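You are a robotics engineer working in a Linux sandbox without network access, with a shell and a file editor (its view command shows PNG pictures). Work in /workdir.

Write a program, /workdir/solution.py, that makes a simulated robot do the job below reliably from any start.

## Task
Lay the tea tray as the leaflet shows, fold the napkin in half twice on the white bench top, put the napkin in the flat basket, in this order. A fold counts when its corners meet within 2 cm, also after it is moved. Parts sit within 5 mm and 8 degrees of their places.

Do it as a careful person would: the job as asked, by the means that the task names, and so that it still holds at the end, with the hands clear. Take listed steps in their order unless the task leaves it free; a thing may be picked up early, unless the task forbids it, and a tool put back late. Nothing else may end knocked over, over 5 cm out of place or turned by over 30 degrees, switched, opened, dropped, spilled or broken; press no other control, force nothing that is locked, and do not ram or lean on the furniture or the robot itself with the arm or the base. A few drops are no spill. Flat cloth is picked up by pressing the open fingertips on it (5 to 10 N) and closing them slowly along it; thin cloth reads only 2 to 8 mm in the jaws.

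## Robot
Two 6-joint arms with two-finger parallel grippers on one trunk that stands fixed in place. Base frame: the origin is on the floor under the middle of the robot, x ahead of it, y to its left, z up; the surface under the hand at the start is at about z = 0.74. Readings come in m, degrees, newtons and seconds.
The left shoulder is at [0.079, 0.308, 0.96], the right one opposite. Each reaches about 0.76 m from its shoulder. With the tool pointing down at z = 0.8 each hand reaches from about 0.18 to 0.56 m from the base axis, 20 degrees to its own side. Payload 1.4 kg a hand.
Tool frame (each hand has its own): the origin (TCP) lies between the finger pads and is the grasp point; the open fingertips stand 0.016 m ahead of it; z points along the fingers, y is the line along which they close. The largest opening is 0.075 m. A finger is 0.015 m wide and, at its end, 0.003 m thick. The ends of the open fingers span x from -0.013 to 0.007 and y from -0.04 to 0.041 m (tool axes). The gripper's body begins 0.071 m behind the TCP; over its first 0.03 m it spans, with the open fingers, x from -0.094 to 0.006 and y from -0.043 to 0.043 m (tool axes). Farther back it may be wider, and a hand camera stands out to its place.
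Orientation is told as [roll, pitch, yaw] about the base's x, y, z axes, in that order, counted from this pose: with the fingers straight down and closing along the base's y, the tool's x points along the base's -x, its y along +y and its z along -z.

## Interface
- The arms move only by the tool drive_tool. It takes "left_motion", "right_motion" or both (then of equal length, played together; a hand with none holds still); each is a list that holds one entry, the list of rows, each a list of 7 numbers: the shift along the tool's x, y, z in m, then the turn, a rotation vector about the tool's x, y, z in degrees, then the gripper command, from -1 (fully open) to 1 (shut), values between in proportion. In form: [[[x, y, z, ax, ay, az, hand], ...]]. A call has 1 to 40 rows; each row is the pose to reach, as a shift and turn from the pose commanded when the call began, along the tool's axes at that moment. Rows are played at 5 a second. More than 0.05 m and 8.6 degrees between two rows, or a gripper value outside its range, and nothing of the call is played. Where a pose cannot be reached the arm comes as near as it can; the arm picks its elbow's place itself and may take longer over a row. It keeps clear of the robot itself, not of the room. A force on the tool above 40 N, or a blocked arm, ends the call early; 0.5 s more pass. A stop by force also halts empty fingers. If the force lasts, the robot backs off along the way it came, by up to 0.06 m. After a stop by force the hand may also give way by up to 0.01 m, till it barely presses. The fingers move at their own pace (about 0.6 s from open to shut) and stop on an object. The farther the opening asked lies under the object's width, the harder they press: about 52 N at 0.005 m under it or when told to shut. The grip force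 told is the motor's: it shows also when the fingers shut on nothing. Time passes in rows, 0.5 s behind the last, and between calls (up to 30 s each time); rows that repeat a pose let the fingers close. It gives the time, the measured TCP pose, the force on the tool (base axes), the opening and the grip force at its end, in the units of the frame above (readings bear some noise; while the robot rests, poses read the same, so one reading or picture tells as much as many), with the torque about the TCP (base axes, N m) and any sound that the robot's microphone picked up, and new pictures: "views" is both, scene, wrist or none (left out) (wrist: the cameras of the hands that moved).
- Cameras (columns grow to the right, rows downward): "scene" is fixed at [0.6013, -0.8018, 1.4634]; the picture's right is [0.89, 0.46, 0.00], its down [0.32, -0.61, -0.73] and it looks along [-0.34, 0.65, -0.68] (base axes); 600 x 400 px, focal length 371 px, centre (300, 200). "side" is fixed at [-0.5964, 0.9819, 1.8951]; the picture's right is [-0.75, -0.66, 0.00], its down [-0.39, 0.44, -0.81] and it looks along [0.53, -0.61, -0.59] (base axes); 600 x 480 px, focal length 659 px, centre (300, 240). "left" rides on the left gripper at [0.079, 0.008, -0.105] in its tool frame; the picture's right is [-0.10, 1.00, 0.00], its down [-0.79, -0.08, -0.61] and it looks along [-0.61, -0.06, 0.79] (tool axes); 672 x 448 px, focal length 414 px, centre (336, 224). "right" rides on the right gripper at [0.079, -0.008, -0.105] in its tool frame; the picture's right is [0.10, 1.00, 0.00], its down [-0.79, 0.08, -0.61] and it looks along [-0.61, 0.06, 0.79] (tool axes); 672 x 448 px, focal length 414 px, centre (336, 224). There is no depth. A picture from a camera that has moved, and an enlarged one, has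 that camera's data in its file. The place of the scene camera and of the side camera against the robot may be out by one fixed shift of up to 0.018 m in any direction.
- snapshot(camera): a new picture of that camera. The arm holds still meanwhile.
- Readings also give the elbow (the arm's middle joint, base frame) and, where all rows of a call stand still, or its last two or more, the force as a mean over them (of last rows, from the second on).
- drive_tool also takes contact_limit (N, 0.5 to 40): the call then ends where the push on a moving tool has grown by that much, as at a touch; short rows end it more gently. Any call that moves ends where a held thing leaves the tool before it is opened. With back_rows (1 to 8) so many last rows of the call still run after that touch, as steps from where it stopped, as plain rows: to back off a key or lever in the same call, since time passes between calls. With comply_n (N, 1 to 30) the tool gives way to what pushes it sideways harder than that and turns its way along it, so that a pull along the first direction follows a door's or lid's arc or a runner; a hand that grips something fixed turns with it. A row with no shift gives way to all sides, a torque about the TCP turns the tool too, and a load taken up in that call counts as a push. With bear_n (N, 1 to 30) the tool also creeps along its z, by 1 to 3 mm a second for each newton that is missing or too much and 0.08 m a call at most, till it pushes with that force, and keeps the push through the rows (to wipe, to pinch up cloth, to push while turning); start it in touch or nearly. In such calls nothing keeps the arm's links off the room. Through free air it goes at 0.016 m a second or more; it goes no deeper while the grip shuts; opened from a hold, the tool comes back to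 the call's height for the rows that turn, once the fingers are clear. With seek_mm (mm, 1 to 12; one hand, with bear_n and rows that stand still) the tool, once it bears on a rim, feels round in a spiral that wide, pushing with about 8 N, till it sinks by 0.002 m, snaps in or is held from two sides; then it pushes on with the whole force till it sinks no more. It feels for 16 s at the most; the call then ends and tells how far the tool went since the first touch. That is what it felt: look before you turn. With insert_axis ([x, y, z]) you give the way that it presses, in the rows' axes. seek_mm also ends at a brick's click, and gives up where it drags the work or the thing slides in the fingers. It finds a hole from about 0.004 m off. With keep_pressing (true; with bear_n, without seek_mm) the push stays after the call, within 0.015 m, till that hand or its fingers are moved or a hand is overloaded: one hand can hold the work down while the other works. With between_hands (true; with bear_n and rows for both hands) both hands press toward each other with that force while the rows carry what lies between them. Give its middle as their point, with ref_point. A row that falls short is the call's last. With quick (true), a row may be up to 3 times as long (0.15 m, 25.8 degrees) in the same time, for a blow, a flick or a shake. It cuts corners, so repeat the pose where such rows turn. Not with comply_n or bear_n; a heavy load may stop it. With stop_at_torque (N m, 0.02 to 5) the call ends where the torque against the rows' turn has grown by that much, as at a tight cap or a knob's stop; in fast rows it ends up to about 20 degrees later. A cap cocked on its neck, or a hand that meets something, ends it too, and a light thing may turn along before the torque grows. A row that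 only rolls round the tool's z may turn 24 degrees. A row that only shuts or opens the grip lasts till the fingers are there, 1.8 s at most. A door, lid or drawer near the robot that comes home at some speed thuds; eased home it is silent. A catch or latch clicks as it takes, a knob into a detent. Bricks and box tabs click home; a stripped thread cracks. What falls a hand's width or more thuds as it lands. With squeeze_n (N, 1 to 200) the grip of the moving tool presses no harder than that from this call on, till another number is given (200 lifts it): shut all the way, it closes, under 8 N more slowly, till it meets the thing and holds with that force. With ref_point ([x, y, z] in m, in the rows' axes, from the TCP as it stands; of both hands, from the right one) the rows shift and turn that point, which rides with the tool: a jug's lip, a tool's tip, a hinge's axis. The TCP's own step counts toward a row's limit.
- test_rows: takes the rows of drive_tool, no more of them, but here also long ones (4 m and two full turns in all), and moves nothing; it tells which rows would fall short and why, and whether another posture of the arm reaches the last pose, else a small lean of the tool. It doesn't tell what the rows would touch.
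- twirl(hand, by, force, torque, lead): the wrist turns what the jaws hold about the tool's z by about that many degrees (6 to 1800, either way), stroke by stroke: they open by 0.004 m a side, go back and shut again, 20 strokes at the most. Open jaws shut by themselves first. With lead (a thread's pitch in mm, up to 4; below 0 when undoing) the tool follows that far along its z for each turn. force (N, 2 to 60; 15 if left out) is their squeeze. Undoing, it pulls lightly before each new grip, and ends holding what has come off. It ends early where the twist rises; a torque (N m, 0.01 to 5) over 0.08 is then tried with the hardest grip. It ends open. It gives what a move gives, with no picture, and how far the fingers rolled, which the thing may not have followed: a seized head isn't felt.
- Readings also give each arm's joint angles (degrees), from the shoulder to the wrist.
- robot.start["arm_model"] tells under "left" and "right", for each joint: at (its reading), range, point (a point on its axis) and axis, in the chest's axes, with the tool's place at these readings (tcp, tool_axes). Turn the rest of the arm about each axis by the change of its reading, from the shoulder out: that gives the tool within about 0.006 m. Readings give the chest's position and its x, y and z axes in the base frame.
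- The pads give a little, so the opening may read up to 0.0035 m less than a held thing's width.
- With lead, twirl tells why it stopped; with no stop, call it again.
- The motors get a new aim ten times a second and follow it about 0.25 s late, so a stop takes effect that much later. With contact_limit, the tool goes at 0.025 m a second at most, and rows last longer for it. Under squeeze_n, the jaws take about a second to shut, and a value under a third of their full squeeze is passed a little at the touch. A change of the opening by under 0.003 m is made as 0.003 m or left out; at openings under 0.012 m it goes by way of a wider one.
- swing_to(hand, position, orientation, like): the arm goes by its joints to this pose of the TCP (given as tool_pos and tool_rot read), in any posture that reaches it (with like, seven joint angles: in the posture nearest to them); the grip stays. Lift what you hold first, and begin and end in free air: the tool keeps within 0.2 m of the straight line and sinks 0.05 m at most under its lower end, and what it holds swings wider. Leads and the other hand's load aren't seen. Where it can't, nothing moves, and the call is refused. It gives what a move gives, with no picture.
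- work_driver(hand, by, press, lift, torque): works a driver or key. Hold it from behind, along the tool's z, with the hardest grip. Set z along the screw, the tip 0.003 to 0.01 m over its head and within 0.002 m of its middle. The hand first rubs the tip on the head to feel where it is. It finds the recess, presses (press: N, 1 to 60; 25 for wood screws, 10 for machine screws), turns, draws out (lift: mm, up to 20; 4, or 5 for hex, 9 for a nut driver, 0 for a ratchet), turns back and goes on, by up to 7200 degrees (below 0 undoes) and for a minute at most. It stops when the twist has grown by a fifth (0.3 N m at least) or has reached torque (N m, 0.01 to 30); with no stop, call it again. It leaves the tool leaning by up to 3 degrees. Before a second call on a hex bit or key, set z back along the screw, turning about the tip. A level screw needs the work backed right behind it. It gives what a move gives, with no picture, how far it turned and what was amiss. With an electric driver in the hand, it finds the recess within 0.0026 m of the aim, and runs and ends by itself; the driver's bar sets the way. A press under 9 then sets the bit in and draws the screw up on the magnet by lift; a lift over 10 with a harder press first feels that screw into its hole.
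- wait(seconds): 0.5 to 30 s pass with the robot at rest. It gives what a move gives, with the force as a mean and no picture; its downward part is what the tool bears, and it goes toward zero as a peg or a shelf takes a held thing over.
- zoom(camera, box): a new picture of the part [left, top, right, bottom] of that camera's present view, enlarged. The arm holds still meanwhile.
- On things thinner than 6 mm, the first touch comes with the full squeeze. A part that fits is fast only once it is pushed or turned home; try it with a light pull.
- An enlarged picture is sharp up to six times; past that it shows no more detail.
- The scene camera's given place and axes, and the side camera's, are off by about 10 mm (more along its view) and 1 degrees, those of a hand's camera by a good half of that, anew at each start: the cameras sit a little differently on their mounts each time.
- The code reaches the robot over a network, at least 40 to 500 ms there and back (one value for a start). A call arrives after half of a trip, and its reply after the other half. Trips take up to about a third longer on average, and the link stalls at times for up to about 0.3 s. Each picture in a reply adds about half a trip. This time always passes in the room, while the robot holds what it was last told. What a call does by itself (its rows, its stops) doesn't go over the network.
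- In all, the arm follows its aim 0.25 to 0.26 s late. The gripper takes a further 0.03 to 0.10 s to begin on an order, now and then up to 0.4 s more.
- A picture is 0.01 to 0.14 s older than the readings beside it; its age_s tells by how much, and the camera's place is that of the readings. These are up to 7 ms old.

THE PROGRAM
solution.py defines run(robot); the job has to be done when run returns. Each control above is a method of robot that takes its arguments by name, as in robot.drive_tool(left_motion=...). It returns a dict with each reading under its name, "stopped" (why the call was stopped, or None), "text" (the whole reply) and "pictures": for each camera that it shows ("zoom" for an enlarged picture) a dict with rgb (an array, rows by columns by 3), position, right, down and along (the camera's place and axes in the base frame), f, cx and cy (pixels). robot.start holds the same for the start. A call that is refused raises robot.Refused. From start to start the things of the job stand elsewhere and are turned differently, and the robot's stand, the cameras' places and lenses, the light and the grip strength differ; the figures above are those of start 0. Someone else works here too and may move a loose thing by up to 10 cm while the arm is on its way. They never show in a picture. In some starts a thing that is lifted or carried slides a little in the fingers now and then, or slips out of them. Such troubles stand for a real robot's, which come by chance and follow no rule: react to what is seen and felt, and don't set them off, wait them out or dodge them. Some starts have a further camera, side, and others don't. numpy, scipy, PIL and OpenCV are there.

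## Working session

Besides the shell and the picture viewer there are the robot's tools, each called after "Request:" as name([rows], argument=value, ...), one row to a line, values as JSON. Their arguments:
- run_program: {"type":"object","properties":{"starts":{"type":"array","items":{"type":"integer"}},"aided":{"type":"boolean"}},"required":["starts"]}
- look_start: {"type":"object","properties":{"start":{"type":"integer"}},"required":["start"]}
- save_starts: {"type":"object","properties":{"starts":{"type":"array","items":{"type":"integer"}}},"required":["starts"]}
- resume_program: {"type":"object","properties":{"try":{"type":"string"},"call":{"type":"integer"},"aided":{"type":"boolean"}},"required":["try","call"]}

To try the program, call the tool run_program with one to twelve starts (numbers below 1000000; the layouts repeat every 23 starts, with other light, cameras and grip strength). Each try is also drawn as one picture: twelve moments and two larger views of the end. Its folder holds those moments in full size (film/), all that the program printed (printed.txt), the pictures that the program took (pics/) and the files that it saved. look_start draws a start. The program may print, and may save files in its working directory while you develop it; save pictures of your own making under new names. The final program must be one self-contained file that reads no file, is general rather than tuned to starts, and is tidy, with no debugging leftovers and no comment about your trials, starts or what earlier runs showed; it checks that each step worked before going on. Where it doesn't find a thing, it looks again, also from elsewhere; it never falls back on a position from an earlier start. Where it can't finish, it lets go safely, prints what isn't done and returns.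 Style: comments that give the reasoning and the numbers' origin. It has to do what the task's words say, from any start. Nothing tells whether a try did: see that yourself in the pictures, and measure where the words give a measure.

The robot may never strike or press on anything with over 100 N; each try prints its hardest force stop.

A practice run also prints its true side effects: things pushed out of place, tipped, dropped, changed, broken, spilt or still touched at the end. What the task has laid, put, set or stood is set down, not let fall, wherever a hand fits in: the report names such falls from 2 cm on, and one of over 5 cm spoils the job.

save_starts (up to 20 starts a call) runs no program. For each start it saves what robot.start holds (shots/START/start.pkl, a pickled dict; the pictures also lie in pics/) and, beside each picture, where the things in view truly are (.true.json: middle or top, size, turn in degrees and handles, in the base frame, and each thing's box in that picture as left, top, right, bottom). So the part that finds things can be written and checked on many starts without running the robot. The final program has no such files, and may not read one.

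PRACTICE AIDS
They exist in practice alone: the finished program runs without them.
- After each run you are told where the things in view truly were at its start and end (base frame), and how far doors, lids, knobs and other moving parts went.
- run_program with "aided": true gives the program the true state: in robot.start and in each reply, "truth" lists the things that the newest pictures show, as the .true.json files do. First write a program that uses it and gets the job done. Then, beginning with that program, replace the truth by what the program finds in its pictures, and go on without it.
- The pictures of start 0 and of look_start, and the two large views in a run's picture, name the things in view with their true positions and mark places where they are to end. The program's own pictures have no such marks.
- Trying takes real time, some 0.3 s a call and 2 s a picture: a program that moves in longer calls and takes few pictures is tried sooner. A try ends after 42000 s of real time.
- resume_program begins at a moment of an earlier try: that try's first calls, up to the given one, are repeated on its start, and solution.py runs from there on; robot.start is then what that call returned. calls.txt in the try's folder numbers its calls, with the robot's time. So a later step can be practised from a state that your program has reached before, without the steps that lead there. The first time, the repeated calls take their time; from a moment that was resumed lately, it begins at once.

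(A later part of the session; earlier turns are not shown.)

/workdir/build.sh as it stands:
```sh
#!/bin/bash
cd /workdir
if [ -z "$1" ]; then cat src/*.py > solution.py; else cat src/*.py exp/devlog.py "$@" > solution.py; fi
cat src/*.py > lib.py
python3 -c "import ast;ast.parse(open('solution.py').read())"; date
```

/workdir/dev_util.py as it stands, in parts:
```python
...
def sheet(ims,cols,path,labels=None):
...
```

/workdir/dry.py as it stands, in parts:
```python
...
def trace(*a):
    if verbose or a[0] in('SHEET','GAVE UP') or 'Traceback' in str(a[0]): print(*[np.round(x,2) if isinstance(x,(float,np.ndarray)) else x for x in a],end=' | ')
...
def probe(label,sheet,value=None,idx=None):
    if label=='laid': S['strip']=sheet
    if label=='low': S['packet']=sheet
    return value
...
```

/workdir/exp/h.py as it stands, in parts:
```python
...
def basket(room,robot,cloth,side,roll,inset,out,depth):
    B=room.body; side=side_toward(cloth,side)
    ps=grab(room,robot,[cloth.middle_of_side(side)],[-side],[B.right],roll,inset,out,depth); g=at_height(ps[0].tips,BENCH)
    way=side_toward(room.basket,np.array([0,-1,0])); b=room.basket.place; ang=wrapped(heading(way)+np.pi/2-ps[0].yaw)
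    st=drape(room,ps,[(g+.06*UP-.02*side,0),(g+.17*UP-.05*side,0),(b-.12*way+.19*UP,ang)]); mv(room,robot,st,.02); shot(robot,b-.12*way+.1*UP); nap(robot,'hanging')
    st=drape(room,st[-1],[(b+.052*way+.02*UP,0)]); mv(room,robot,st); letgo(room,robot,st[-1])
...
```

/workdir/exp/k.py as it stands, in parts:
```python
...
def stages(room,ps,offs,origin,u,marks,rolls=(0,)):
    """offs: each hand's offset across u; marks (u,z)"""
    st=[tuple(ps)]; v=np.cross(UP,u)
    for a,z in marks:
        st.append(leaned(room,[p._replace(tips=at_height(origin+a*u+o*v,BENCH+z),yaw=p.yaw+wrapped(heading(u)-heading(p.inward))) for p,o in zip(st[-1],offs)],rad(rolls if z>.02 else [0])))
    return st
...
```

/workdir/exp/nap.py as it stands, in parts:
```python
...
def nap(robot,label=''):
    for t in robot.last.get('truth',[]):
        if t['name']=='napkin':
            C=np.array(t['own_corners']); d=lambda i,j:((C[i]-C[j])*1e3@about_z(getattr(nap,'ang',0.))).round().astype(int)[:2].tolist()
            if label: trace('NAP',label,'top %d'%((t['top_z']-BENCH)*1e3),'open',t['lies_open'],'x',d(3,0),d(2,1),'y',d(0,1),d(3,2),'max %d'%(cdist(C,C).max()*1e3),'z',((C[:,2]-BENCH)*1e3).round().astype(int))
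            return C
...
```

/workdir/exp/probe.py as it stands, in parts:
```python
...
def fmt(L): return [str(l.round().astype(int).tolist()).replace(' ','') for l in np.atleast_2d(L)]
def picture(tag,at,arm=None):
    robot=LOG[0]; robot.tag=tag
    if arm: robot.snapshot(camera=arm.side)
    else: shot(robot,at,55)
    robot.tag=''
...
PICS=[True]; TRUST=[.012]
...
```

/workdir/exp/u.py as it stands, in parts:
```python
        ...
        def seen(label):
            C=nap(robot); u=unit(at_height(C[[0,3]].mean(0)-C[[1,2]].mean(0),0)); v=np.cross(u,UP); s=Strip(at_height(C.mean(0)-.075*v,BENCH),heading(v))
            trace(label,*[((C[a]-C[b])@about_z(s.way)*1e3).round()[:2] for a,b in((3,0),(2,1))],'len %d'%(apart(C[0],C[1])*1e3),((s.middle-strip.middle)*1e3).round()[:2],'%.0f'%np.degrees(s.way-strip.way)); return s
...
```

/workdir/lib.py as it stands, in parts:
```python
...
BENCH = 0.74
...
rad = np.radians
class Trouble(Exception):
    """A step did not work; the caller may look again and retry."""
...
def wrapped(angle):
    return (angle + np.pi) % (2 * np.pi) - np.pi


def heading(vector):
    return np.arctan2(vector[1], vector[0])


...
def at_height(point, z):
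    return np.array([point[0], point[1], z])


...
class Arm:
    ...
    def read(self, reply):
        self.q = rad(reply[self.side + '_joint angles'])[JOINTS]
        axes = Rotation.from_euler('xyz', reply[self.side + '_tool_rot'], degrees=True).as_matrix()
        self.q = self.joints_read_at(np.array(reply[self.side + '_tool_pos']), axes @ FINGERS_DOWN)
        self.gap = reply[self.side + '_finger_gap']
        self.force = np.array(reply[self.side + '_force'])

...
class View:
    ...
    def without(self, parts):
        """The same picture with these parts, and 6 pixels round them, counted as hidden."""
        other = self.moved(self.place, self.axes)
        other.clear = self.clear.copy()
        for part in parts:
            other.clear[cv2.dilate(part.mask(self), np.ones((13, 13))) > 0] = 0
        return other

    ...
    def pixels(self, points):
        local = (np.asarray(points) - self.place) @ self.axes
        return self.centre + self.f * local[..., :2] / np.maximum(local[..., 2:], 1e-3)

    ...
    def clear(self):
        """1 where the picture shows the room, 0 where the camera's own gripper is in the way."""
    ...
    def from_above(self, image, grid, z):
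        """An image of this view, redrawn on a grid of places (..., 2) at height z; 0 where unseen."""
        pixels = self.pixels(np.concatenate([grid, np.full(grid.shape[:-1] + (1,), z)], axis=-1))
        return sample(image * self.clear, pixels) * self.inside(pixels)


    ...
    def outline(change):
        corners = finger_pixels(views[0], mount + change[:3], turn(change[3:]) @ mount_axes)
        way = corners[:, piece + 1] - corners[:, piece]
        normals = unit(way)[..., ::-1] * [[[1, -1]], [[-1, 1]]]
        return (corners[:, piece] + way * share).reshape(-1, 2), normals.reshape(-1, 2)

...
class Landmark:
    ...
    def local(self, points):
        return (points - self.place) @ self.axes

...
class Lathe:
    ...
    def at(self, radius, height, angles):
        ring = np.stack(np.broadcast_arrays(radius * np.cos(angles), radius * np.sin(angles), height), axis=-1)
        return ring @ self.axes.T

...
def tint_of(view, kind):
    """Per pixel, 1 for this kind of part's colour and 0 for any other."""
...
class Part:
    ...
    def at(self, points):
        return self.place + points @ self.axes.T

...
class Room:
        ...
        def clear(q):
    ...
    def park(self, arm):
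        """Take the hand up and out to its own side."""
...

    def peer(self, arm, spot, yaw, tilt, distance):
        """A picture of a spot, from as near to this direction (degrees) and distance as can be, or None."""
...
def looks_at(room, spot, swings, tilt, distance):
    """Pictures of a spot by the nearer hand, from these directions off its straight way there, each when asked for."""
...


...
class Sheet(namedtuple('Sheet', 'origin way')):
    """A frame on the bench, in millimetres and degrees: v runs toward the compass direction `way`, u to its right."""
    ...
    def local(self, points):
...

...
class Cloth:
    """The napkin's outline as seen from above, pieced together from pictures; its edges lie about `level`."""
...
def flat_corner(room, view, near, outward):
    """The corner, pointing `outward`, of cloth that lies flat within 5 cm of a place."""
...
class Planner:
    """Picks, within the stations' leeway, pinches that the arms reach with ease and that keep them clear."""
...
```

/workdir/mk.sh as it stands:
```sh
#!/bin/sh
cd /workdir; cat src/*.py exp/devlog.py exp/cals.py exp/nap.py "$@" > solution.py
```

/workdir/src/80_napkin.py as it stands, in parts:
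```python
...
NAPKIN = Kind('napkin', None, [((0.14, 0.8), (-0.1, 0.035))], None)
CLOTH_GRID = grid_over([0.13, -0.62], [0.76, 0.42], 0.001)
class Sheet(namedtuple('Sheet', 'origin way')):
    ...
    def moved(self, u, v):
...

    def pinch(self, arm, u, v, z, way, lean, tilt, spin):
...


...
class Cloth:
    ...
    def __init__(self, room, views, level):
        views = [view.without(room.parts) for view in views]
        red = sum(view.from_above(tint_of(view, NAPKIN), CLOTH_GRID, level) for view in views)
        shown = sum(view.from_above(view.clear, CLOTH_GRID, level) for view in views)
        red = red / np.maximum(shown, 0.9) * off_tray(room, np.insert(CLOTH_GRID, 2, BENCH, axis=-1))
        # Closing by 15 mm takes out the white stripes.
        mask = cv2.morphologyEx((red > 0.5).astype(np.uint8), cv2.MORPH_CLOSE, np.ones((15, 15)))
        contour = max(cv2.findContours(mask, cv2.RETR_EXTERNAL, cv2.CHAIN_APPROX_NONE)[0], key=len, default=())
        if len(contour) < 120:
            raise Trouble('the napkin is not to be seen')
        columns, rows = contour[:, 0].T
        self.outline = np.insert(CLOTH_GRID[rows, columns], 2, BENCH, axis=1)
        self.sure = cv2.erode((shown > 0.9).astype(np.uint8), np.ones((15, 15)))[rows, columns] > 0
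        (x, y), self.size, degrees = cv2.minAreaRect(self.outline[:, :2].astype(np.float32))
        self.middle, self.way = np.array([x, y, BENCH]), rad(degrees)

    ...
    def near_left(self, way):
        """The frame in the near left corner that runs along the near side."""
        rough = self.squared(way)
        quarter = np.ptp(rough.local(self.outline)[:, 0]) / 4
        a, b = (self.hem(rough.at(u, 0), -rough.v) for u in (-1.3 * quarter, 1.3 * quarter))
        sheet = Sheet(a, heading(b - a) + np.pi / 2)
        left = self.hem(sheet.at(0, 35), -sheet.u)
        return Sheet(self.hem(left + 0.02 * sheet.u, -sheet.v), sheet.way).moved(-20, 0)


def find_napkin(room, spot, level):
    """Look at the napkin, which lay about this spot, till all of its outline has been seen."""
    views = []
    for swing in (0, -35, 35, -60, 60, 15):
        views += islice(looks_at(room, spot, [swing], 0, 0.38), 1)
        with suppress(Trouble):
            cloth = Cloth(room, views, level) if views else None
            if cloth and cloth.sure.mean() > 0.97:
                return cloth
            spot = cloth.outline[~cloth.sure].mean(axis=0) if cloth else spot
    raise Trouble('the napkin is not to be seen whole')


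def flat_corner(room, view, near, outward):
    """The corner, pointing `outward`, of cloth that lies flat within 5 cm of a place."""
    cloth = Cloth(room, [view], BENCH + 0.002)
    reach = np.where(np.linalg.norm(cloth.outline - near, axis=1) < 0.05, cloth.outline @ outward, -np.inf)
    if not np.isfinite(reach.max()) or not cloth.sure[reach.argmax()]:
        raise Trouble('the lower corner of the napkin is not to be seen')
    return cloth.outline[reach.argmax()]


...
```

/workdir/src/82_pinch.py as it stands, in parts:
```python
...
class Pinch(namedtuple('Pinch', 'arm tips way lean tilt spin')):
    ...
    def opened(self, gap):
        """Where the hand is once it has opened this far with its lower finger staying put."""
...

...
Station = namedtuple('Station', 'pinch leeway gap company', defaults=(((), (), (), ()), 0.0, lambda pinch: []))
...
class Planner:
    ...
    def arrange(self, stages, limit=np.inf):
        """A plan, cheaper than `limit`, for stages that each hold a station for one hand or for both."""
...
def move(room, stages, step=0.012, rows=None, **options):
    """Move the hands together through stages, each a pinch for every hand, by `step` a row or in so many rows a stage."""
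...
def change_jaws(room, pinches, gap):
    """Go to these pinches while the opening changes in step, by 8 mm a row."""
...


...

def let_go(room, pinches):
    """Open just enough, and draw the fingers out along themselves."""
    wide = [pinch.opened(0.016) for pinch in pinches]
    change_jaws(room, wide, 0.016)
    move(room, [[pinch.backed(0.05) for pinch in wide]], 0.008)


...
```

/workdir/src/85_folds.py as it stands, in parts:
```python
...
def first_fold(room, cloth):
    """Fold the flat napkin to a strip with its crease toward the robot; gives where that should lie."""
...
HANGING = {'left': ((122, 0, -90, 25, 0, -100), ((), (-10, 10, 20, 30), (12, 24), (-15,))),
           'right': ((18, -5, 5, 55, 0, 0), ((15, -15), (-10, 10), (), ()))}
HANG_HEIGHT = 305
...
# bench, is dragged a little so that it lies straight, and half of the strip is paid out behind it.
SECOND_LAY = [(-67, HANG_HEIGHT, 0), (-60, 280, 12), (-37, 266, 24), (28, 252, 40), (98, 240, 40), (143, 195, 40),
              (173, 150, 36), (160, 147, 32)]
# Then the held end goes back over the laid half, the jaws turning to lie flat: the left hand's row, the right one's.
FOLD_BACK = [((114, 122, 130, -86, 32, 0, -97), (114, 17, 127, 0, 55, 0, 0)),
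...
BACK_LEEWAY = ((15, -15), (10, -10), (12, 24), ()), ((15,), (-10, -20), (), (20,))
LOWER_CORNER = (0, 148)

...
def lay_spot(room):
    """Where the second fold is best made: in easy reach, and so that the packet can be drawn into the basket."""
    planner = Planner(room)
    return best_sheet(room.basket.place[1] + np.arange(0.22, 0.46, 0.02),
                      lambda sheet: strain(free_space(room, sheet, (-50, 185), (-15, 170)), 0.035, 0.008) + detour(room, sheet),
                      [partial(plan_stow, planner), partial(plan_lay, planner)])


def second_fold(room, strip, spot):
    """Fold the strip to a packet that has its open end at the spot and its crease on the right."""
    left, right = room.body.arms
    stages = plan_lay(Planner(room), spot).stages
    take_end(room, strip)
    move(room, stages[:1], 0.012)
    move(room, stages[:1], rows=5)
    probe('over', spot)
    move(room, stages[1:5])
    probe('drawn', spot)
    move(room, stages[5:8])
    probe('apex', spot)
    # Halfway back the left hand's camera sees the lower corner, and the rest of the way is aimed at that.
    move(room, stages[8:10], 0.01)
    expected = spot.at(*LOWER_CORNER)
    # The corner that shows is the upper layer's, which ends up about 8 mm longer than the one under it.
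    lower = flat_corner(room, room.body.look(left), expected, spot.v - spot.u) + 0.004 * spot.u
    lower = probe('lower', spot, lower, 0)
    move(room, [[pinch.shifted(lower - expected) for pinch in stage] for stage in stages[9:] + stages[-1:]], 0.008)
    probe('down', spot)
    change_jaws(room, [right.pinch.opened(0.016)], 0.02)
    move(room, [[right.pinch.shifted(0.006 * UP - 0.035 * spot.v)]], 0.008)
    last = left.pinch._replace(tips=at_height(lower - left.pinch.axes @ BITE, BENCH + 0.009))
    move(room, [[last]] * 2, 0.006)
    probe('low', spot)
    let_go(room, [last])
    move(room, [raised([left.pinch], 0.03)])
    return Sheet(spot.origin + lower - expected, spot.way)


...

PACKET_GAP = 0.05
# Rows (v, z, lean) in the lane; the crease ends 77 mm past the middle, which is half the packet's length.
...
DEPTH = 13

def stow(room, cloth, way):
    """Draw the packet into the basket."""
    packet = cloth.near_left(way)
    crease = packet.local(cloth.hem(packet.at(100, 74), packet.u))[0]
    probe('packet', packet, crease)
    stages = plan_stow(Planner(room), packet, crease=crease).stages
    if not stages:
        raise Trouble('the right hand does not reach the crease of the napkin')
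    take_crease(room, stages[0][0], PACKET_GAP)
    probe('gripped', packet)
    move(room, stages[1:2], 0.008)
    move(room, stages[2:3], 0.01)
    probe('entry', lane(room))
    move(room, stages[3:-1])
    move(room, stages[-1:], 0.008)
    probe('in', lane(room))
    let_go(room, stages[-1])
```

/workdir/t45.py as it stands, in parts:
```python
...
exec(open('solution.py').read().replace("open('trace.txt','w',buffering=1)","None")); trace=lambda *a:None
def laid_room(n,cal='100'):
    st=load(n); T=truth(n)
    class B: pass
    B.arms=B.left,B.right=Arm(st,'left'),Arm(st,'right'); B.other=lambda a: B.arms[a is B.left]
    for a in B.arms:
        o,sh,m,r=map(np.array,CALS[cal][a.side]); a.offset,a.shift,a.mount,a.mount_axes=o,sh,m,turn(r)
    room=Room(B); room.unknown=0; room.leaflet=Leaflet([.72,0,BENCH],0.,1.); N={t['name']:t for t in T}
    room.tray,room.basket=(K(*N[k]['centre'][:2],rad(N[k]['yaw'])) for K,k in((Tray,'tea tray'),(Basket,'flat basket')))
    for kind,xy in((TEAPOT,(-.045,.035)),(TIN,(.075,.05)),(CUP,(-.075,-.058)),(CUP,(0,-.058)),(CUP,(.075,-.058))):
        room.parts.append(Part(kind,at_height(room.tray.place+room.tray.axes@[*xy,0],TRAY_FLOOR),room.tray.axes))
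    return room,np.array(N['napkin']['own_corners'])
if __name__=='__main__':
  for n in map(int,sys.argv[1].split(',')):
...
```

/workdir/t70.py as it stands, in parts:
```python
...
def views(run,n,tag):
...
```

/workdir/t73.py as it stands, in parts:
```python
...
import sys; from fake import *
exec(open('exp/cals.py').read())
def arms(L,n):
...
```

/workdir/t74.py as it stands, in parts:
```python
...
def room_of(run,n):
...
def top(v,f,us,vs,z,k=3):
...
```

View /workdir/v/a.png

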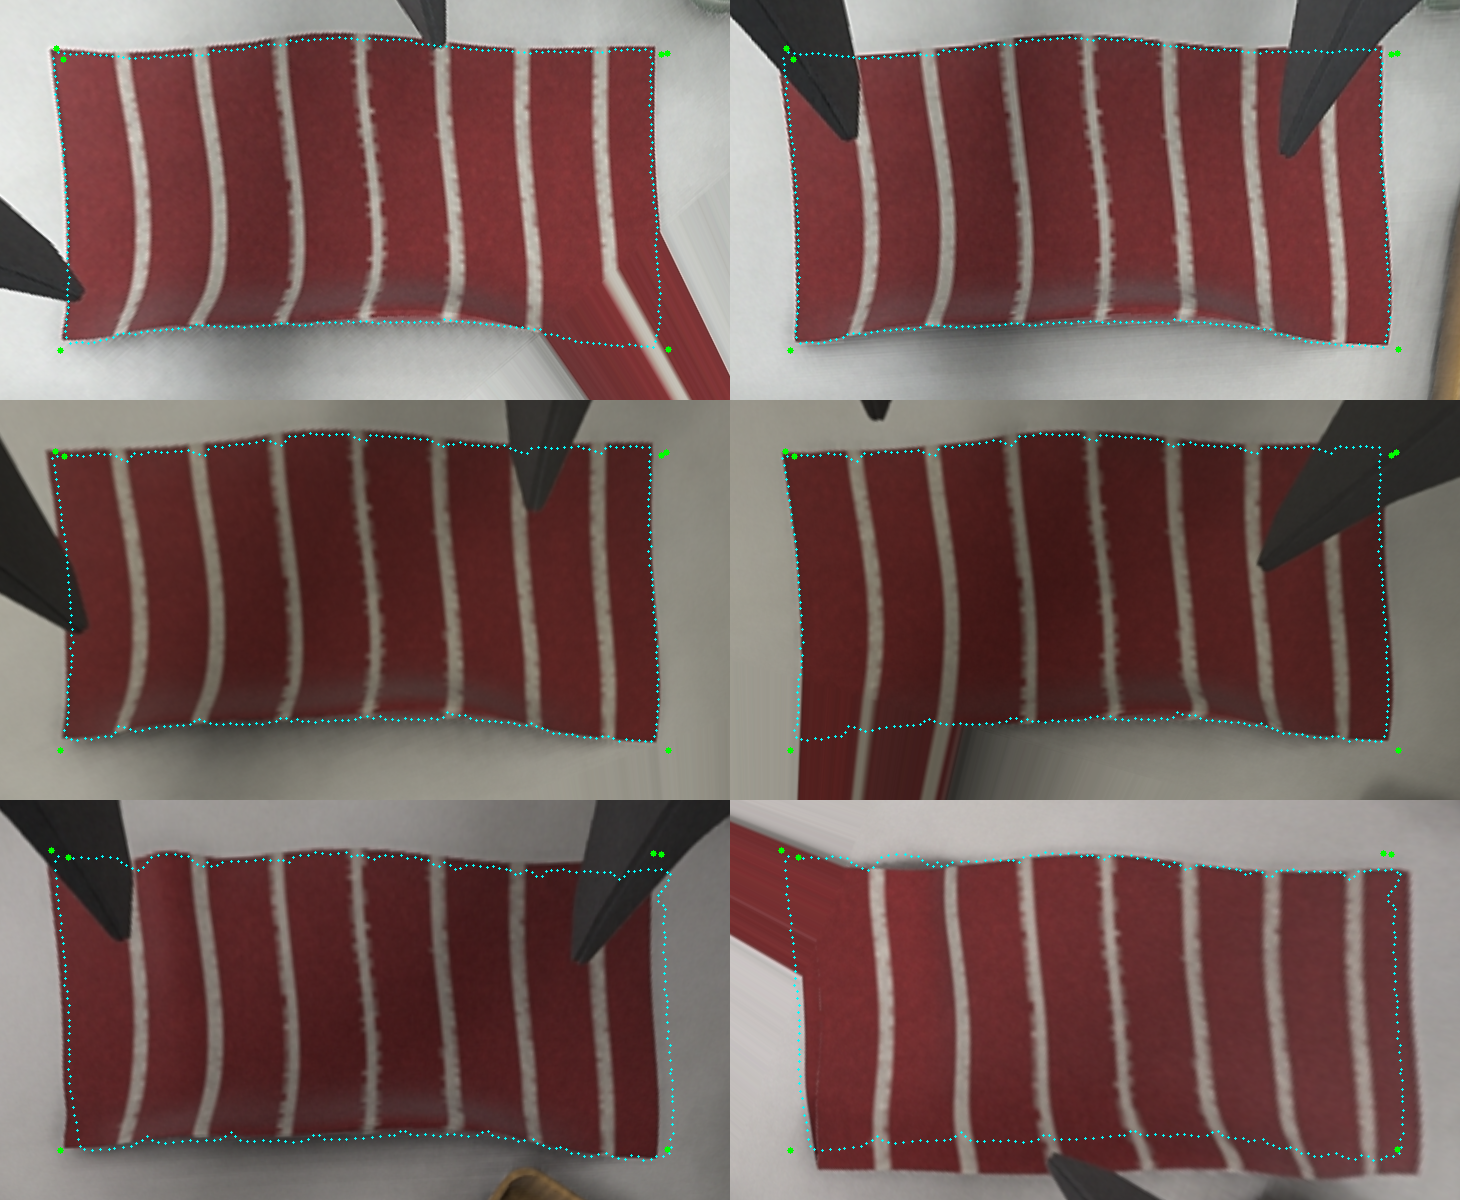

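```bash
cd /workdir && cat > t75.py <<'E'
from t74 import *
ims=[]
for n in '101 103 104 106 108 109 111 20 8'.split():
    room=room_of('037',n); s=n
    for tag in ('apexB','midB','lowB'):
      for v,C in views('037',n,tag):
        way=heading(C[:2].mean(0)-C[2:].mean(0)) if tag=='apexB' else way
        f=Sheet(C[:2].mean(0),way-np.pi/2)
        try: c=flat_corner(room,v,f.at(5,5),f.v-f.u); s+=f' {tag} {(f.local(c)-f.local(C[1]))[:2].round()} L1 {(f.local(C[0])-f.local(C[1]))[:2].round()}'
        except Trouble as e: c=None; s+=f' {tag} none'
        im=v.rgb.copy()
        for p,col in zip(list(C)+[c]*(c is not None),((255,255,0),(0,255,0),(0,0,255),(255,0,255),(0,255,255))): cv2.circle(im,tuple(v.pixels(p).astype(int).tolist()),4,col,-1)
        if n in('104','106','108','8'): ims.append(cv2.resize(im[::-1,::-1],None,fx=.7,fy=.7))
    print(s)
sheet(ims,3,'v/a.png')
E
python3 t75.py; grep -h touch runs/037_start*/trace.txt | cut -c1-100
```

```text
101 apexB none midB [-1.  3.] L1 [10.  4.] lowB none
103 apexB none midB [-3. -2.] L1 [ 7. -2.] lowB none
104 apexB none midB [-0.  0.] L1 [8. 3.] lowB none
106 apexB none midB [2. 2.] L1 [ 8. -0.] lowB none
108 apexB none midB [ 0. -2.] L1 [4. 2.] lowB none
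109 apexB none midB [2. 2.] L1 [ 1. -5.] lowB none
111 apexB none midB [-4. -1.] L1 [16.  1.] lowB none
20 apexB none midB [-2. -1.] L1 [-0. -1.]
8 apexB none midB [-2. -1.] L1 [ 2. -5.] lowB none
    B=room.body; lv=touch(room,out.shifted(-.001*UP),gap); out,op=out.shifted(lv*UP),op.shifted(lv*U
  File "solution.py", line 2207, in touch
27 touch right -2.2 8.4
46 touch [93,136,1] [81,135,1] [93,152,249] [96,141,254] 2.1 2.1
68 touch right -1.5 7.9
26 touch right 0.7 9.3
45 touch [79,121,1] [73,126,1] [100,153,267] [105,140,268] 2.3 2.0
62 GAVE UP the right arm was stopped on its way ['run2222', 'run2350', 'carry2327', 'tube_grip2231',
27 touch right 5.1 7.8
45 touch [121,115,1] [113,123,1] [102,150,257] [106,148,254] 2.2 1.8
67 touch right 1.0 10.1
28 touch right -0.1 4.5
50 touch [91,122,1] [84,124,1] [98,150,256] [103,140,256] 2.0 2.0
72 touch right -2.9 5.2
28 touch right 2.3 6.6
50 touch [91,139,1] [87,140,1] [99,155,254] [102,145,254] 2.1 2.1
72 touch right 0.2 13.3
24 touch right -2.6 8.0
41 touch [78,121,1] [79,130,1] [100,154,254] [103,138,261] 1.9 1.9
62 touch right -1.9 6.5
28 touch right -2.0 8.8
51 touch [120,126,1] [113,132,1] [100,154,262] [103,138,266] 1.9 1.9
71 touch right -0.7 5.9
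28 touch right 1.6 9.7
40 touch right -1.9 4.5
28 touch right 1.7 12.8
47 touch [79,106,1] [80,107,1] [96,150,253] [98,139,259] 2.1 2.1
24 touch right 0.3 7.7
36 touch right -3.0 4.0
59 touch [101,112,1] [90,140,1] [95,157,274] [107,121,263] 1.9 1.6
81 touch right 1.8 8.4
27 touch right 0.3 7.6
46 touch [77,124,1] [76,131,1] [95,151,263] [99,135,265] 2.2 2.0
66 touch right 0.4 10.0
```

View /workdir/v/a.png

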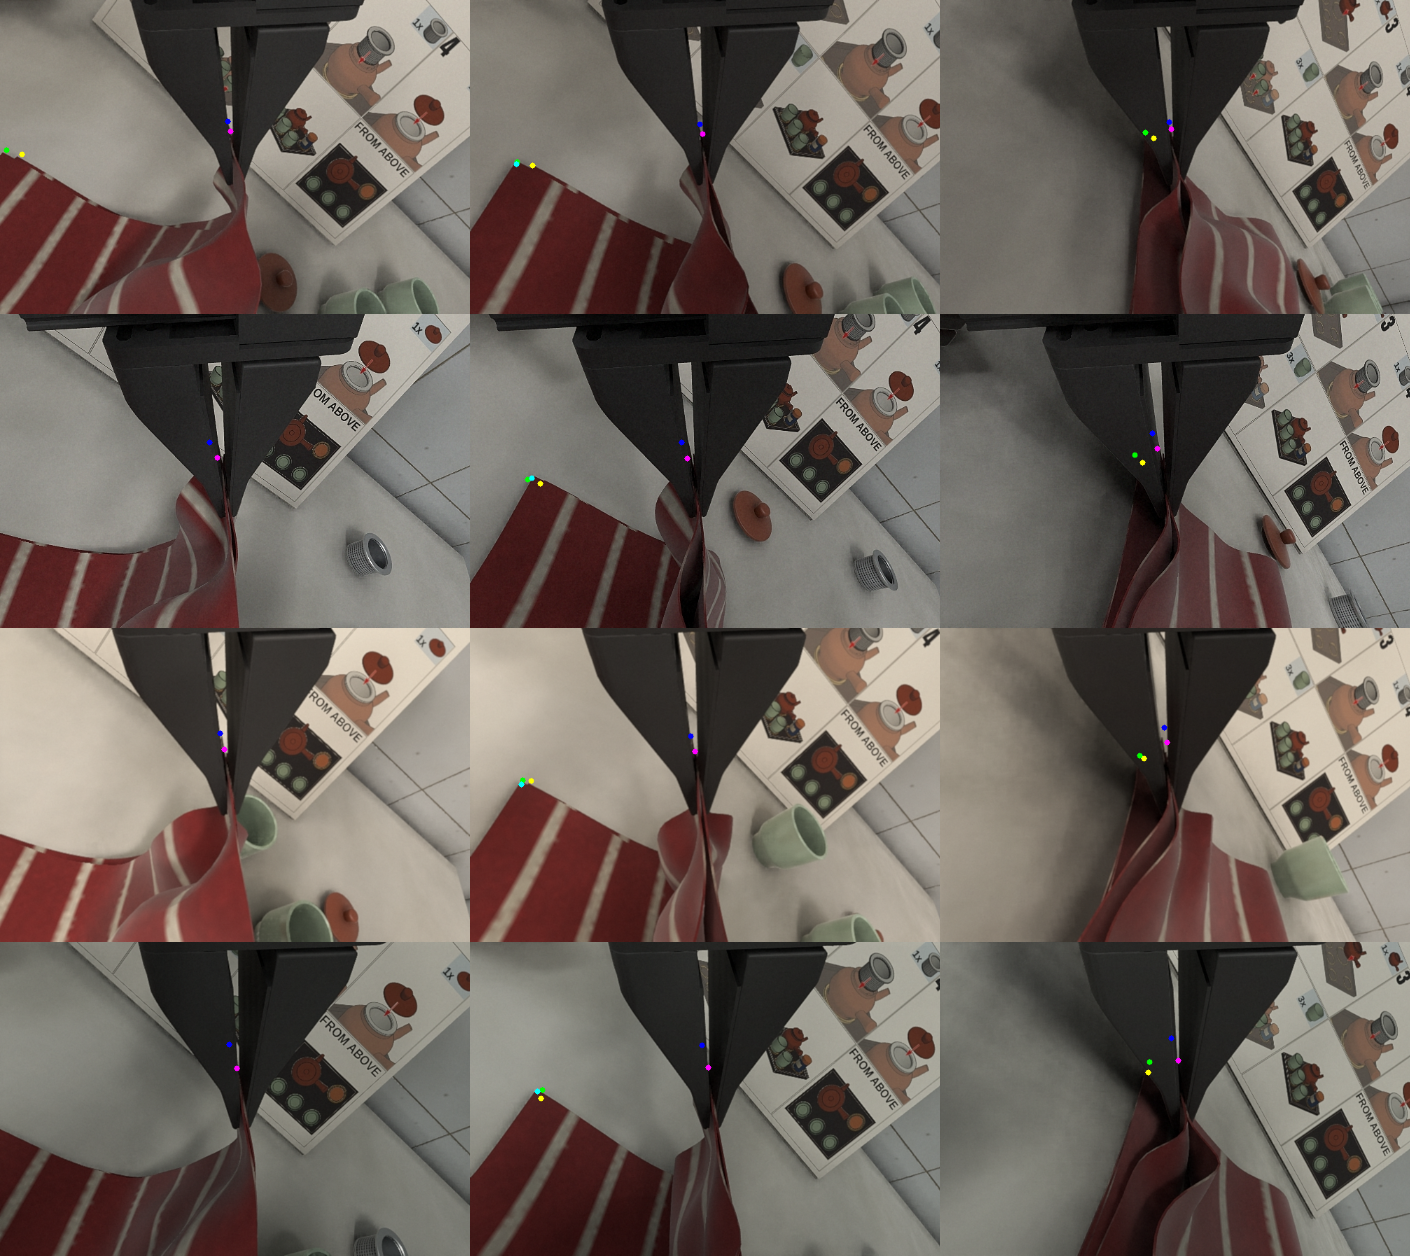

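```bash
cd /workdir && cat > t76.py <<'E'
from t74 import *
n='112'; V=[v for v,_ in views('038',n,'flat')]; room=room_of('038',n); ims=[]
for k in (1,2,len(V)):
    c=Cloth(room,V[:k],BENCH+.001); print(k,c.sure.mean(),c.size); f=Sheet(np.array([.2,.1,BENCH]),0.)
    im,px=top(V[k-1],f,(0,500),(0,600),1,1)
    for p,s in zip(c.outline,c.sure): cv2.circle(im,px(p),1,(0,255,255) if s else (255,255,0),-1)
    ims.append(im)
sheet(ims,3,'v/a.png')
E
python3 t76.py; cat src/47_leaflet.py
```

```text
1 0.6058158319870759 (0.310524046421051, 0.30444422364234924)
2 0.7747068676716918 (0.31219974160194397, 0.30221325159072876)
6 0.9638958858102435 (0.3126414120197296, 0.3048554062843323)
class Leaflet:
    """The leaflet's board, known by the middle of its foot; it leans away from the robot by 36 degrees."""
    HALF, HEIGHT = 0.21, 0.265
    SLOPE, FACE = np.array([0.583, 0.0, 0.812]), np.array([-0.812, 0.0, 0.583])
    # The dark pictures of its lower row: middle (up the board, to the left) and half size.
    PICTURES = [(0.057, 0.147, 0.018, 0.032), (0.057, 0.05, 0.018, 0.035), (0.069, -0.054, 0.02, 0.035),
                (0.062, -0.155, 0.037, 0.045)]

    def __init__(self, place, yaw, half=HALF):
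        self.place, self.axes, self.half = np.array(place), about_z(yaw), half

    @classmethod
    def search(cls, views):
        """The board on which the views together show those pictures best; failing that, a wall where it may stand."""
        board, strip = (grid_over([0.01, -half], [0.115, half], 0.005) for half in (cls.HALF, 0.6))
        pattern = np.any([(abs(board - box[:2]) < box[2:]).all(axis=-1) for box in cls.PICTURES], axis=0)
        pattern = (pattern / pattern.sum() - ~pattern / (~pattern).sum()).astype(np.float32)
        darks = [np.dstack([ramp(view.colour.min(axis=2), 0.8, 0.4) - 0.4, view.clear]) for view in views]
        best = (0.3, cls([0.63, 0.0, BENCH], 0.0, 1.0))
        for x, yaw in product(np.arange(0.6, 0.76, 0.008), rad(np.arange(-9, 10, 3))):
            points = [x, 0, BENCH] + strip @ np.array([cls.SLOPE, [0, 1, 0]]) @ about_z(yaw).T
            total, count = 0, 0.2
            for view, dark in zip(views, darks):
                pixels = view.pixels(points)
                value, seen = np.moveaxis(sample(dark, pixels) * view.inside(pixels)[..., None], -1, 0)
                total, count = total + value * seen, count + seen
            scores = cv2.matchTemplate(total / count, pattern, cv2.TM_CCORR)[0]
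            if scores.max() > best[0]:
                left = strip[0, scores.argmax(), 1] + cls.HALF
                best = (scores.max(), cls([x, 0, BENCH] + left * about_z(yaw)[:, 1], yaw))
        trace('leaflet', best[0], best[1].place)
        return best[1]

    def distance(self, points):
        """Roughly how far points are from the board and the space behind it, less 5 mm for doubt."""
        local = (points - self.place) @ self.axes
        beyond = np.c_[local @ self.FACE, abs(local[:, 1]) - self.half, local[:, 2] - self.HEIGHT]
        return np.linalg.norm(np.maximum(beyond, 0), axis=1) + np.minimum(beyond.max(axis=1), 0) - 0.005
```

View /workdir/v/a.png

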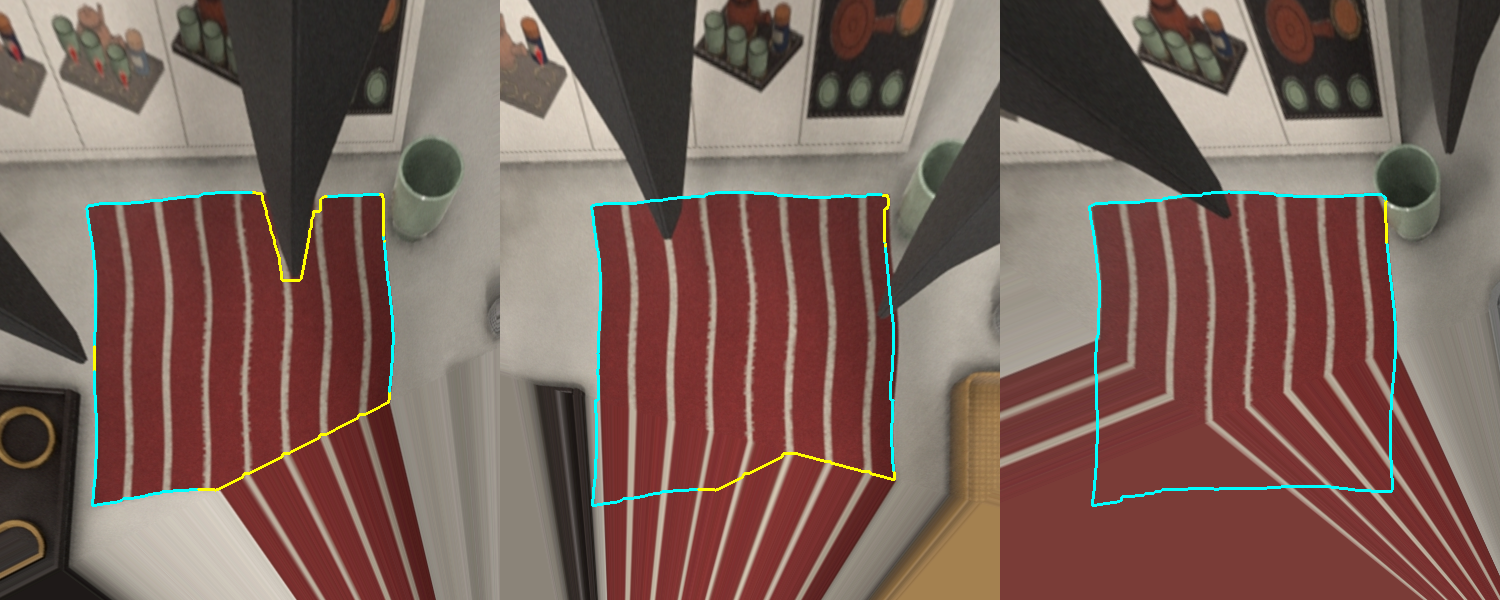

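```bash
cd /workdir && python3 - <<'E'
p='src/80_napkin.py'; s=open(p).read()
old=s[s.index("def find_napkin"):s.index("def flat_corner")]
new='''def find_napkin(room, spot, level):
    """Look at the napkin, which lay about this spot, till all of its outline has been seen, or nearly all."""
    views, cloth = [], None
    for swing in (0, -35, 35, -60, 60, 15):
        views += islice(looks_at(room, spot, [swing], 0, 0.38), 1)
        with suppress(Trouble):
            cloth = Cloth(room, views, level)
            if cloth.sure.mean() > 0.97:
                break
            spot = cloth.outline[~cloth.sure].mean(axis=0)
    if not cloth or cloth.sure.mean() < 0.8:
        raise Trouble('the napkin is not to be seen whole')
    return cloth


'''
s=s.replace(old,new)
s=s.replace("""        views = [view.without(room.parts) for view in views]
        red = sum(view.from_above(tint_of(view, NAPKIN), CLOTH_GRID, level) for view in views)
        shown = sum(view.from_above(view.clear, CLOTH_GRID, level) for view in views)
""","""        red, shown = np.zeros((2, *CLOTH_GRID.shape[:2]))
        for view in (view.without(room.parts) for view in views):
            red += view.from_above(tint_of(view, NAPKIN), CLOTH_GRID, level)
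            shown += view.from_above(view.clear, CLOTH_GRID, level)
""")
s=s.replace('''        """The frame in the near left corner that runs along the near side."""''','''        """The frame in the near left corner that runs along the near side, a crease.

        The crease's rounded back shows about 5 mm inside of where a finger meets it.
        """''')
s=s.replace("sheet.way).moved(-20, 0)","sheet.way).moved(-25, -6)")
open(p,'w').write(s)

p='src/82_pinch.py'; s=open(p).read()
s=s.replace('''def let_go(room, pinches):
    """Open just enough, and draw the fingers out along themselves."""
    wide = [pinch.opened(0.016) for pinch in pinches]
    change_jaws(room, wide, 0.016)
''','''def let_go(room, pinches, gap=0.016):
    """Open just enough, and draw the fingers out along themselves."""
    wide = [pinch.opened(gap) for pinch in pinches]
    change_jaws(room, wide, gap)
''')
open(p,'w').write(s)

p='src/85_folds.py'; s=open(p).read()
s=s.replace("'right': ((18, -5, 5, 55, 0, 0)","'right': ((18, -8, 5, 55, 0, 0)")
old=s[s.index("SECOND_LAY = "):s.index("# Then the held end goes back")]
s=s.replace(old,'''SECOND_LAY = [(-60, HANG_HEIGHT, 0), (-50, 280, 12), (-25, 262, 24), (43, 240, 40), (100, 198, 40), (140, 158, 36), (162, 130, 32)]
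''')
s=s.replace("LOWER_CORNER = (0, 148)","LOWER_CORNER = (0, 138)")
s=s.replace("""    move(room, stages[1:5])
    probe('drawn', spot)
    move(room, stages[5:8])
""","""    move(room, stages[1:4])
    probe('drawn', spot)
    move(room, stages[4:7])
""").replace("move(room, stages[8:10], 0.01)","move(room, stages[7:9], 0.01)").replace("for stage in stages[9:] + stages[-1:]]","for stage in stages[8:] + stages[-1:]]")
s=s.replace("[partial(plan_stow, planner), partial(plan_lay, planner)])","[partial(plan, planner) for plan in (plan_stow, plan_pick, plan_lay)])")
s=s.replace("    return Sheet(spot.origin + lower - expected, spot.way)","    return Sheet(lower, spot.way).moved(0, -148)")
old=s[s.index("PACKET_GAP = 0.05"):s.index("def stow(room")]
new='''PACKET_GAP, DEPTH, ALONG = 0.064, 17, 74
# Rows (v, z, lean) in the lane.
INTO_BASKET = [(199, 50, 40), (144, 52, 40), (64, 48, 35), (14, 36, 28), (0, 10, 25)]


def basket_sheet(room):
    """The frame in the basket's middle whose v leads out over its left side."""
    return Sheet(room.basket.place, np.pi / 2 + wrapped(4 * room.basket.yaw) / 4)


def lane(room):
    """The frame where the pinch is to end, whose v leads out over the middle of the packet that trails it."""
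    square = basket_sheet(room)
    return Sheet(square.at(ALONG - 74, DEPTH - 77), square.way - np.arctan2(74 - ALONG, 77 - DEPTH))


def detour(room, packet):
    """What it costs that the packet has too short a run to swing into the lane."""
    aside, run, _ = lane(room).local(packet.at(152 - DEPTH, ALONG))
    return max(0, abs(aside) - 0.6 * (run - 199)) / 20


def plan_stow(planner, packet, limit=np.inf, crease=152):
    right, way_in = planner.room.body.right, lane(planner.room)
    slant = np.degrees(basket_sheet(planner.room).way - way_in.way)
    grip = packet.pinch(right, crease - DEPTH, ALONG, 1, 90, 20, 0, 90)
    leeway = (), (-10, 10), (10, -10, -20), ()
    stations = [Station(grip, ((), (), (10, -10, -20), ()), PACKET_GAP, partial(crease_company, PACKET_GAP)),
                Station(packet.pinch(right, crease - DEPTH + 8, ALONG, 22, 90, 35, 0, 90), leeway)]
    stations += [Station(way_in.pinch(right, 0, v, z, slant, lean, 0, 90), leeway) for v, z, lean in INTO_BASKET]
    return planner.arrange([[station] for station in stations], limit)


'''
s=s.replace(old,new)
s=s.replace("probe('entry', lane(room))","probe('entry', basket_sheet(room))").replace("probe('in', lane(room))\n    let_go(room, stages[-1])","probe('in', basket_sheet(room))\n    let_go(room, stages[-1], 0.04)")
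open(p,'w').write(s)
E
cat > exp/zb.py <<'E'
USE='100 101 102 103 104 106 107 108 109 111 112 21'.split()
APEX=[[(95,198,40),(125,165,36),(140,147,32)],[(100,198,40),(140,158,36),(162,130,32)],[(105,198,40),(150,155,36),(180,112,32)]]
@guarded
def run(robot,room,n):
    global DEPTH,PACKET_GAP,ALONG
    i=USE.index(n) if n in USE else 0; DEPTH,PACKET_GAP,ALONG=((19,.064,74),(17,.06,45),(25,.075,60))[i//4]; trace('VARIANT',DEPTH,ALONG)
    robot.tag='flat'; cloth=find_napkin(room,at_height(nap(robot).mean(0),BENCH),BENCH+.001); robot.tag=''; PICS[0]=False
    strip=first_fold(room,cloth); PICS[0]=True
    robot.tag='strip'; cloth=find_napkin(room,strip.at(152,74),BENCH+.005); robot.tag=''; seen=cloth.near_left(strip.way); probe('strip',seen)
    spot=lay_spot(room)
    for k in range(3):
        SECOND_LAY[-3:]=APEX[(i+k)%3]; trace('APEX',(i+k)%3)
        packet=second_fold(room,seen,spot)
        robot.tag='packetview'; cloth=find_napkin(room,packet.at(76,74),BENCH+.006); robot.tag=''; seen=cloth.near_left(packet.way); probe('done',packet); trace('size',np.round(cloth.size,3),'seen',*fmt(packet.local(seen.origin)),round(np.degrees(seen.way-packet.way)))
        robot.tag='cornerview'; v=room.peer(room.body.right,packet.at(15,135),np.degrees(packet.way)+20,15,.24)
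        if v: u=v.pixels(packet.at(15,135)); robot.zoom(camera='right',box=[int(x) for x in np.r_[np.clip(u-[120,80],0,[432,288]),np.clip(u-[120,80],0,[432,288])+[240,160]]])
        robot.tag=''
    stow(room,cloth,packet.way); room.park(room.body.right); probe('basket',basket_sheet(room)); picture('basket',room.basket.place)
    robot.tag='basketview'; list(looks_at(room,room.basket.place,[0],0,.36))
E
sed -i "s/^SHOTS=.*/SHOTS={'fin':(40,90,40),'apex':(90,70,60),'low':(75,70,20),'gripped':(100,70,10),'entry':(0,200,10),'in':(0,0,20)}/" exp/probe.py
sed -i "s/    if label=='low': S\['packet'\]=sheet/    if label=='low': S['packet']=sheet.moved(0,-10)/; s/^for n in/G['Room'].peer0=G['Room'].peer; G['Room'].peer=lambda s,a,spot,y,t,d: (s.peer0(a,spot,y,t,d) if d>.3 else print('peer',bool(s.peer0(a,spot,y,t,d)),end=' '))\nfor n in/" dry.py
./mk.sh exp/probe.py exp/zb.py; T=560 ./dr.sh 100,101,102,103,104,106 107,108,109,111,112,21
```

```text
100 SHEET [0.28 0.1  0.74] 8 14.0 | SHEET [0.32 0.06 0.74] 24 5.4 | peer True peer True peer True  rows 1552 apart 0.009 22s
101 SHEET [ 0.28 -0.01  0.74] 8 19.2 | SHEET [ 0.3  -0.1   0.74] 24 19.3 | peer True peer True peer True  rows 1451 apart 0.01 25s
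102 SHEET [0.28 0.12 0.74] 8 15.3 | SHEET [0.32 0.01 0.74] 24 7.0 | peer True peer True peer True  rows 1456 apart 0.014 13s
103 SHEET [0.3  0.08 0.74] 24 16.2 | SHEET [0.32 0.07 0.74] 24 5.9 | GAVE UP the hands do not reach the end of the strip ['run2487', 'run2508', 'second_fold2325', 'take_end2264'] |  rows 280 apart 0.049 14s
104 SHEET [0.3  0.07 0.74] 8 11.9 | SHEET [ 0.32 -0.05  0.74] 40 8.2 | peer True peer True peer True  rows 1484 apart 0.007 27s
106 SHEET [0.3  0.09 0.74] 0 15.6 | SHEET [ 0.34 -0.03  0.74] 40 4.1 | peer True peer True peer True  rows 1472 apart 0.013 12s
107 SHEET [0.3  0.07 0.74] 40 29.9 | SHEET [0.32 0.08 0.74] 32 3.7 | GAVE UP the hands do not reach the end of the strip ['run2487', 'run2508', 'second_fold2325', 'take_end2264'] |  rows 272 apart 0.053 8s
108 SHEET [0.3  0.09 0.74] 0 17.6 | SHEET [ 0.32 -0.02  0.74] 32 6.2 | peer True peer True peer True  rows 1462 apart 0.011 16s
109 SHEET [ 0.3  -0.04  0.74] 16 15.8 | SHEET [ 0.32 -0.1   0.74] 24 15.0 | peer True peer True peer True  rows 1484 apart 0.003 33s
111 SHEET [0.3  0.08 0.74] 8 12.3 | SHEET [0.32 0.01 0.74] 32 1.7 | peer True peer True peer True  rows 1463 apart 0.013 16s
112 SHEET [ 0.3  -0.04  0.74] 16 17.3 | SHEET [ 0.32 -0.1   0.74] 24 14.8 | peer True peer True peer True  rows 1472 apart 0.012 28s
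21 SHEET [0.3  0.1  0.74] 0 20.5 | SHEET [ 0.32 -0.04  0.74] 32 7.0 | GAVE UP the hands do not reach the end of the strip ['run2487', 'run2508', 'second_fold2325', 'take_end2264'] |  rows 271 apart 0.032 10s
```

```bash
cd /workdir && cat > t77.py <<'E'
# map of the pick plan's cost: t77.py layout cal
import sys,time; from fake import *
exec(open('exp/cals.py').read())
import lib; lib.trace=lambda *a:None; lib.probe=lambda *a:None
src=open('t45.py').read(); exec(src[src.index('def laid_room'):src.index('if __name__')])
old=Planner.choose; REC=[]
def choose(s,stage,before,limit):
    r=old(s,stage,before,limit); REC.append((stage,r)); return r
Planner.choose=choose
n=int(sys.argv[1]); room,C=laid_room(n,sys.argv[2]); planner=Planner(room); print('tray',room.tray.place)
f={'pick':plan_pick,'lay':plan_lay,'stow':plan_stow}[sys.argv[3]]
ys=np.arange(.16,-.15,-.03); print(' '*9+' '.join('%5.2f'%y for y in ys))
for way in (0,12,24,36):
    for x in (.36,.33,.31,.29,.27):
        s=''
        for y in ys:
            REC.clear(); p=f(planner,Sheet(np.array([x,y,BENCH]),rad(way))); s+=' %5.1f'%p.cost if p.stages else '   #%d '%(len(REC)-1)
        print('%2d %.2f '%(way,x),s)
E
./build.sh; python3 t77.py 11 103 pick
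```

```text
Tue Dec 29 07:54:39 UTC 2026
tray [0.373 0.486 0.752]
          0.16  0.13  0.10  0.07  0.04  0.01 -0.02 -0.05 -0.08 -0.11 -0.14
 0 0.36     #0    6.9   4.4   4.6   6.0   6.7   7.1   9.7  11.5  12.8  17.6
 0 0.33     9.3   5.3   2.9   3.2   3.6   4.3   4.6   6.7   6.9   9.2  12.2
 0 0.31     8.1   4.0   2.5   2.5   2.5   3.0   4.1   4.4   7.0   6.9  10.1
 0 0.29    10.2   4.4   4.2   4.0   3.9   3.8   4.1   5.3   5.1   7.5  11.7
 0 0.27     #0    #0    #0    #0    #0    #0    #0    #0    #0    #0    #0 
12 0.36     6.3   3.2   2.6   2.8   3.2   4.5   4.1   5.0   6.5   6.6   8.9
12 0.33     4.7   2.5   2.2   1.8   1.6   1.7   2.8   4.3   4.0   4.8   6.5
12 0.31     4.3   2.0   1.6   1.5   1.5   1.5   1.5   1.8   4.1   4.1   4.9
12 0.29     4.7   3.1   2.9   2.8   2.7   2.6   2.5   2.4   2.6   5.5   6.9
12 0.27     #0    #0    #0    #0    #0    #0    #0    #0    #0    #0    #0 
24 0.36     3.6   1.5   1.5   1.5   1.5   1.5   1.5   2.1   4.0   4.0   4.4
24 0.33     1.8   1.5   1.3   1.0   1.0   1.4   1.5   1.5   1.5   2.4   4.2
24 0.31     1.5   0.9   0.5   0.3   0.2   0.2   0.3   1.4   1.5   1.6   3.1
24 0.29     #0    #0    #0    #0    #0    #0    #0    #0    #0    4.5   4.8
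24 0.27     #0    #0    #0    #0    #0    #0    #0    #0    #0    #0    #0 
36 0.36     1.1   0.5   0.2   0.1   0.1   0.1   0.3   1.7   2.4   3.6   #3 
36 0.33     0.2   0.0   0.0   0.0   0.0   0.0   0.0   0.5   1.6   6.2   #3 
36 0.31     0.4   0.3   0.3   0.2   0.2   0.1   0.2   0.9   2.1   #3    #3 
36 0.29     #0    #0    #0    #0    #0    #0    #0    #0    #0    #0    #0 
36 0.27     #0    #0    #0    #0    #0    #0    #0    #0    #0    #0    #0 
```

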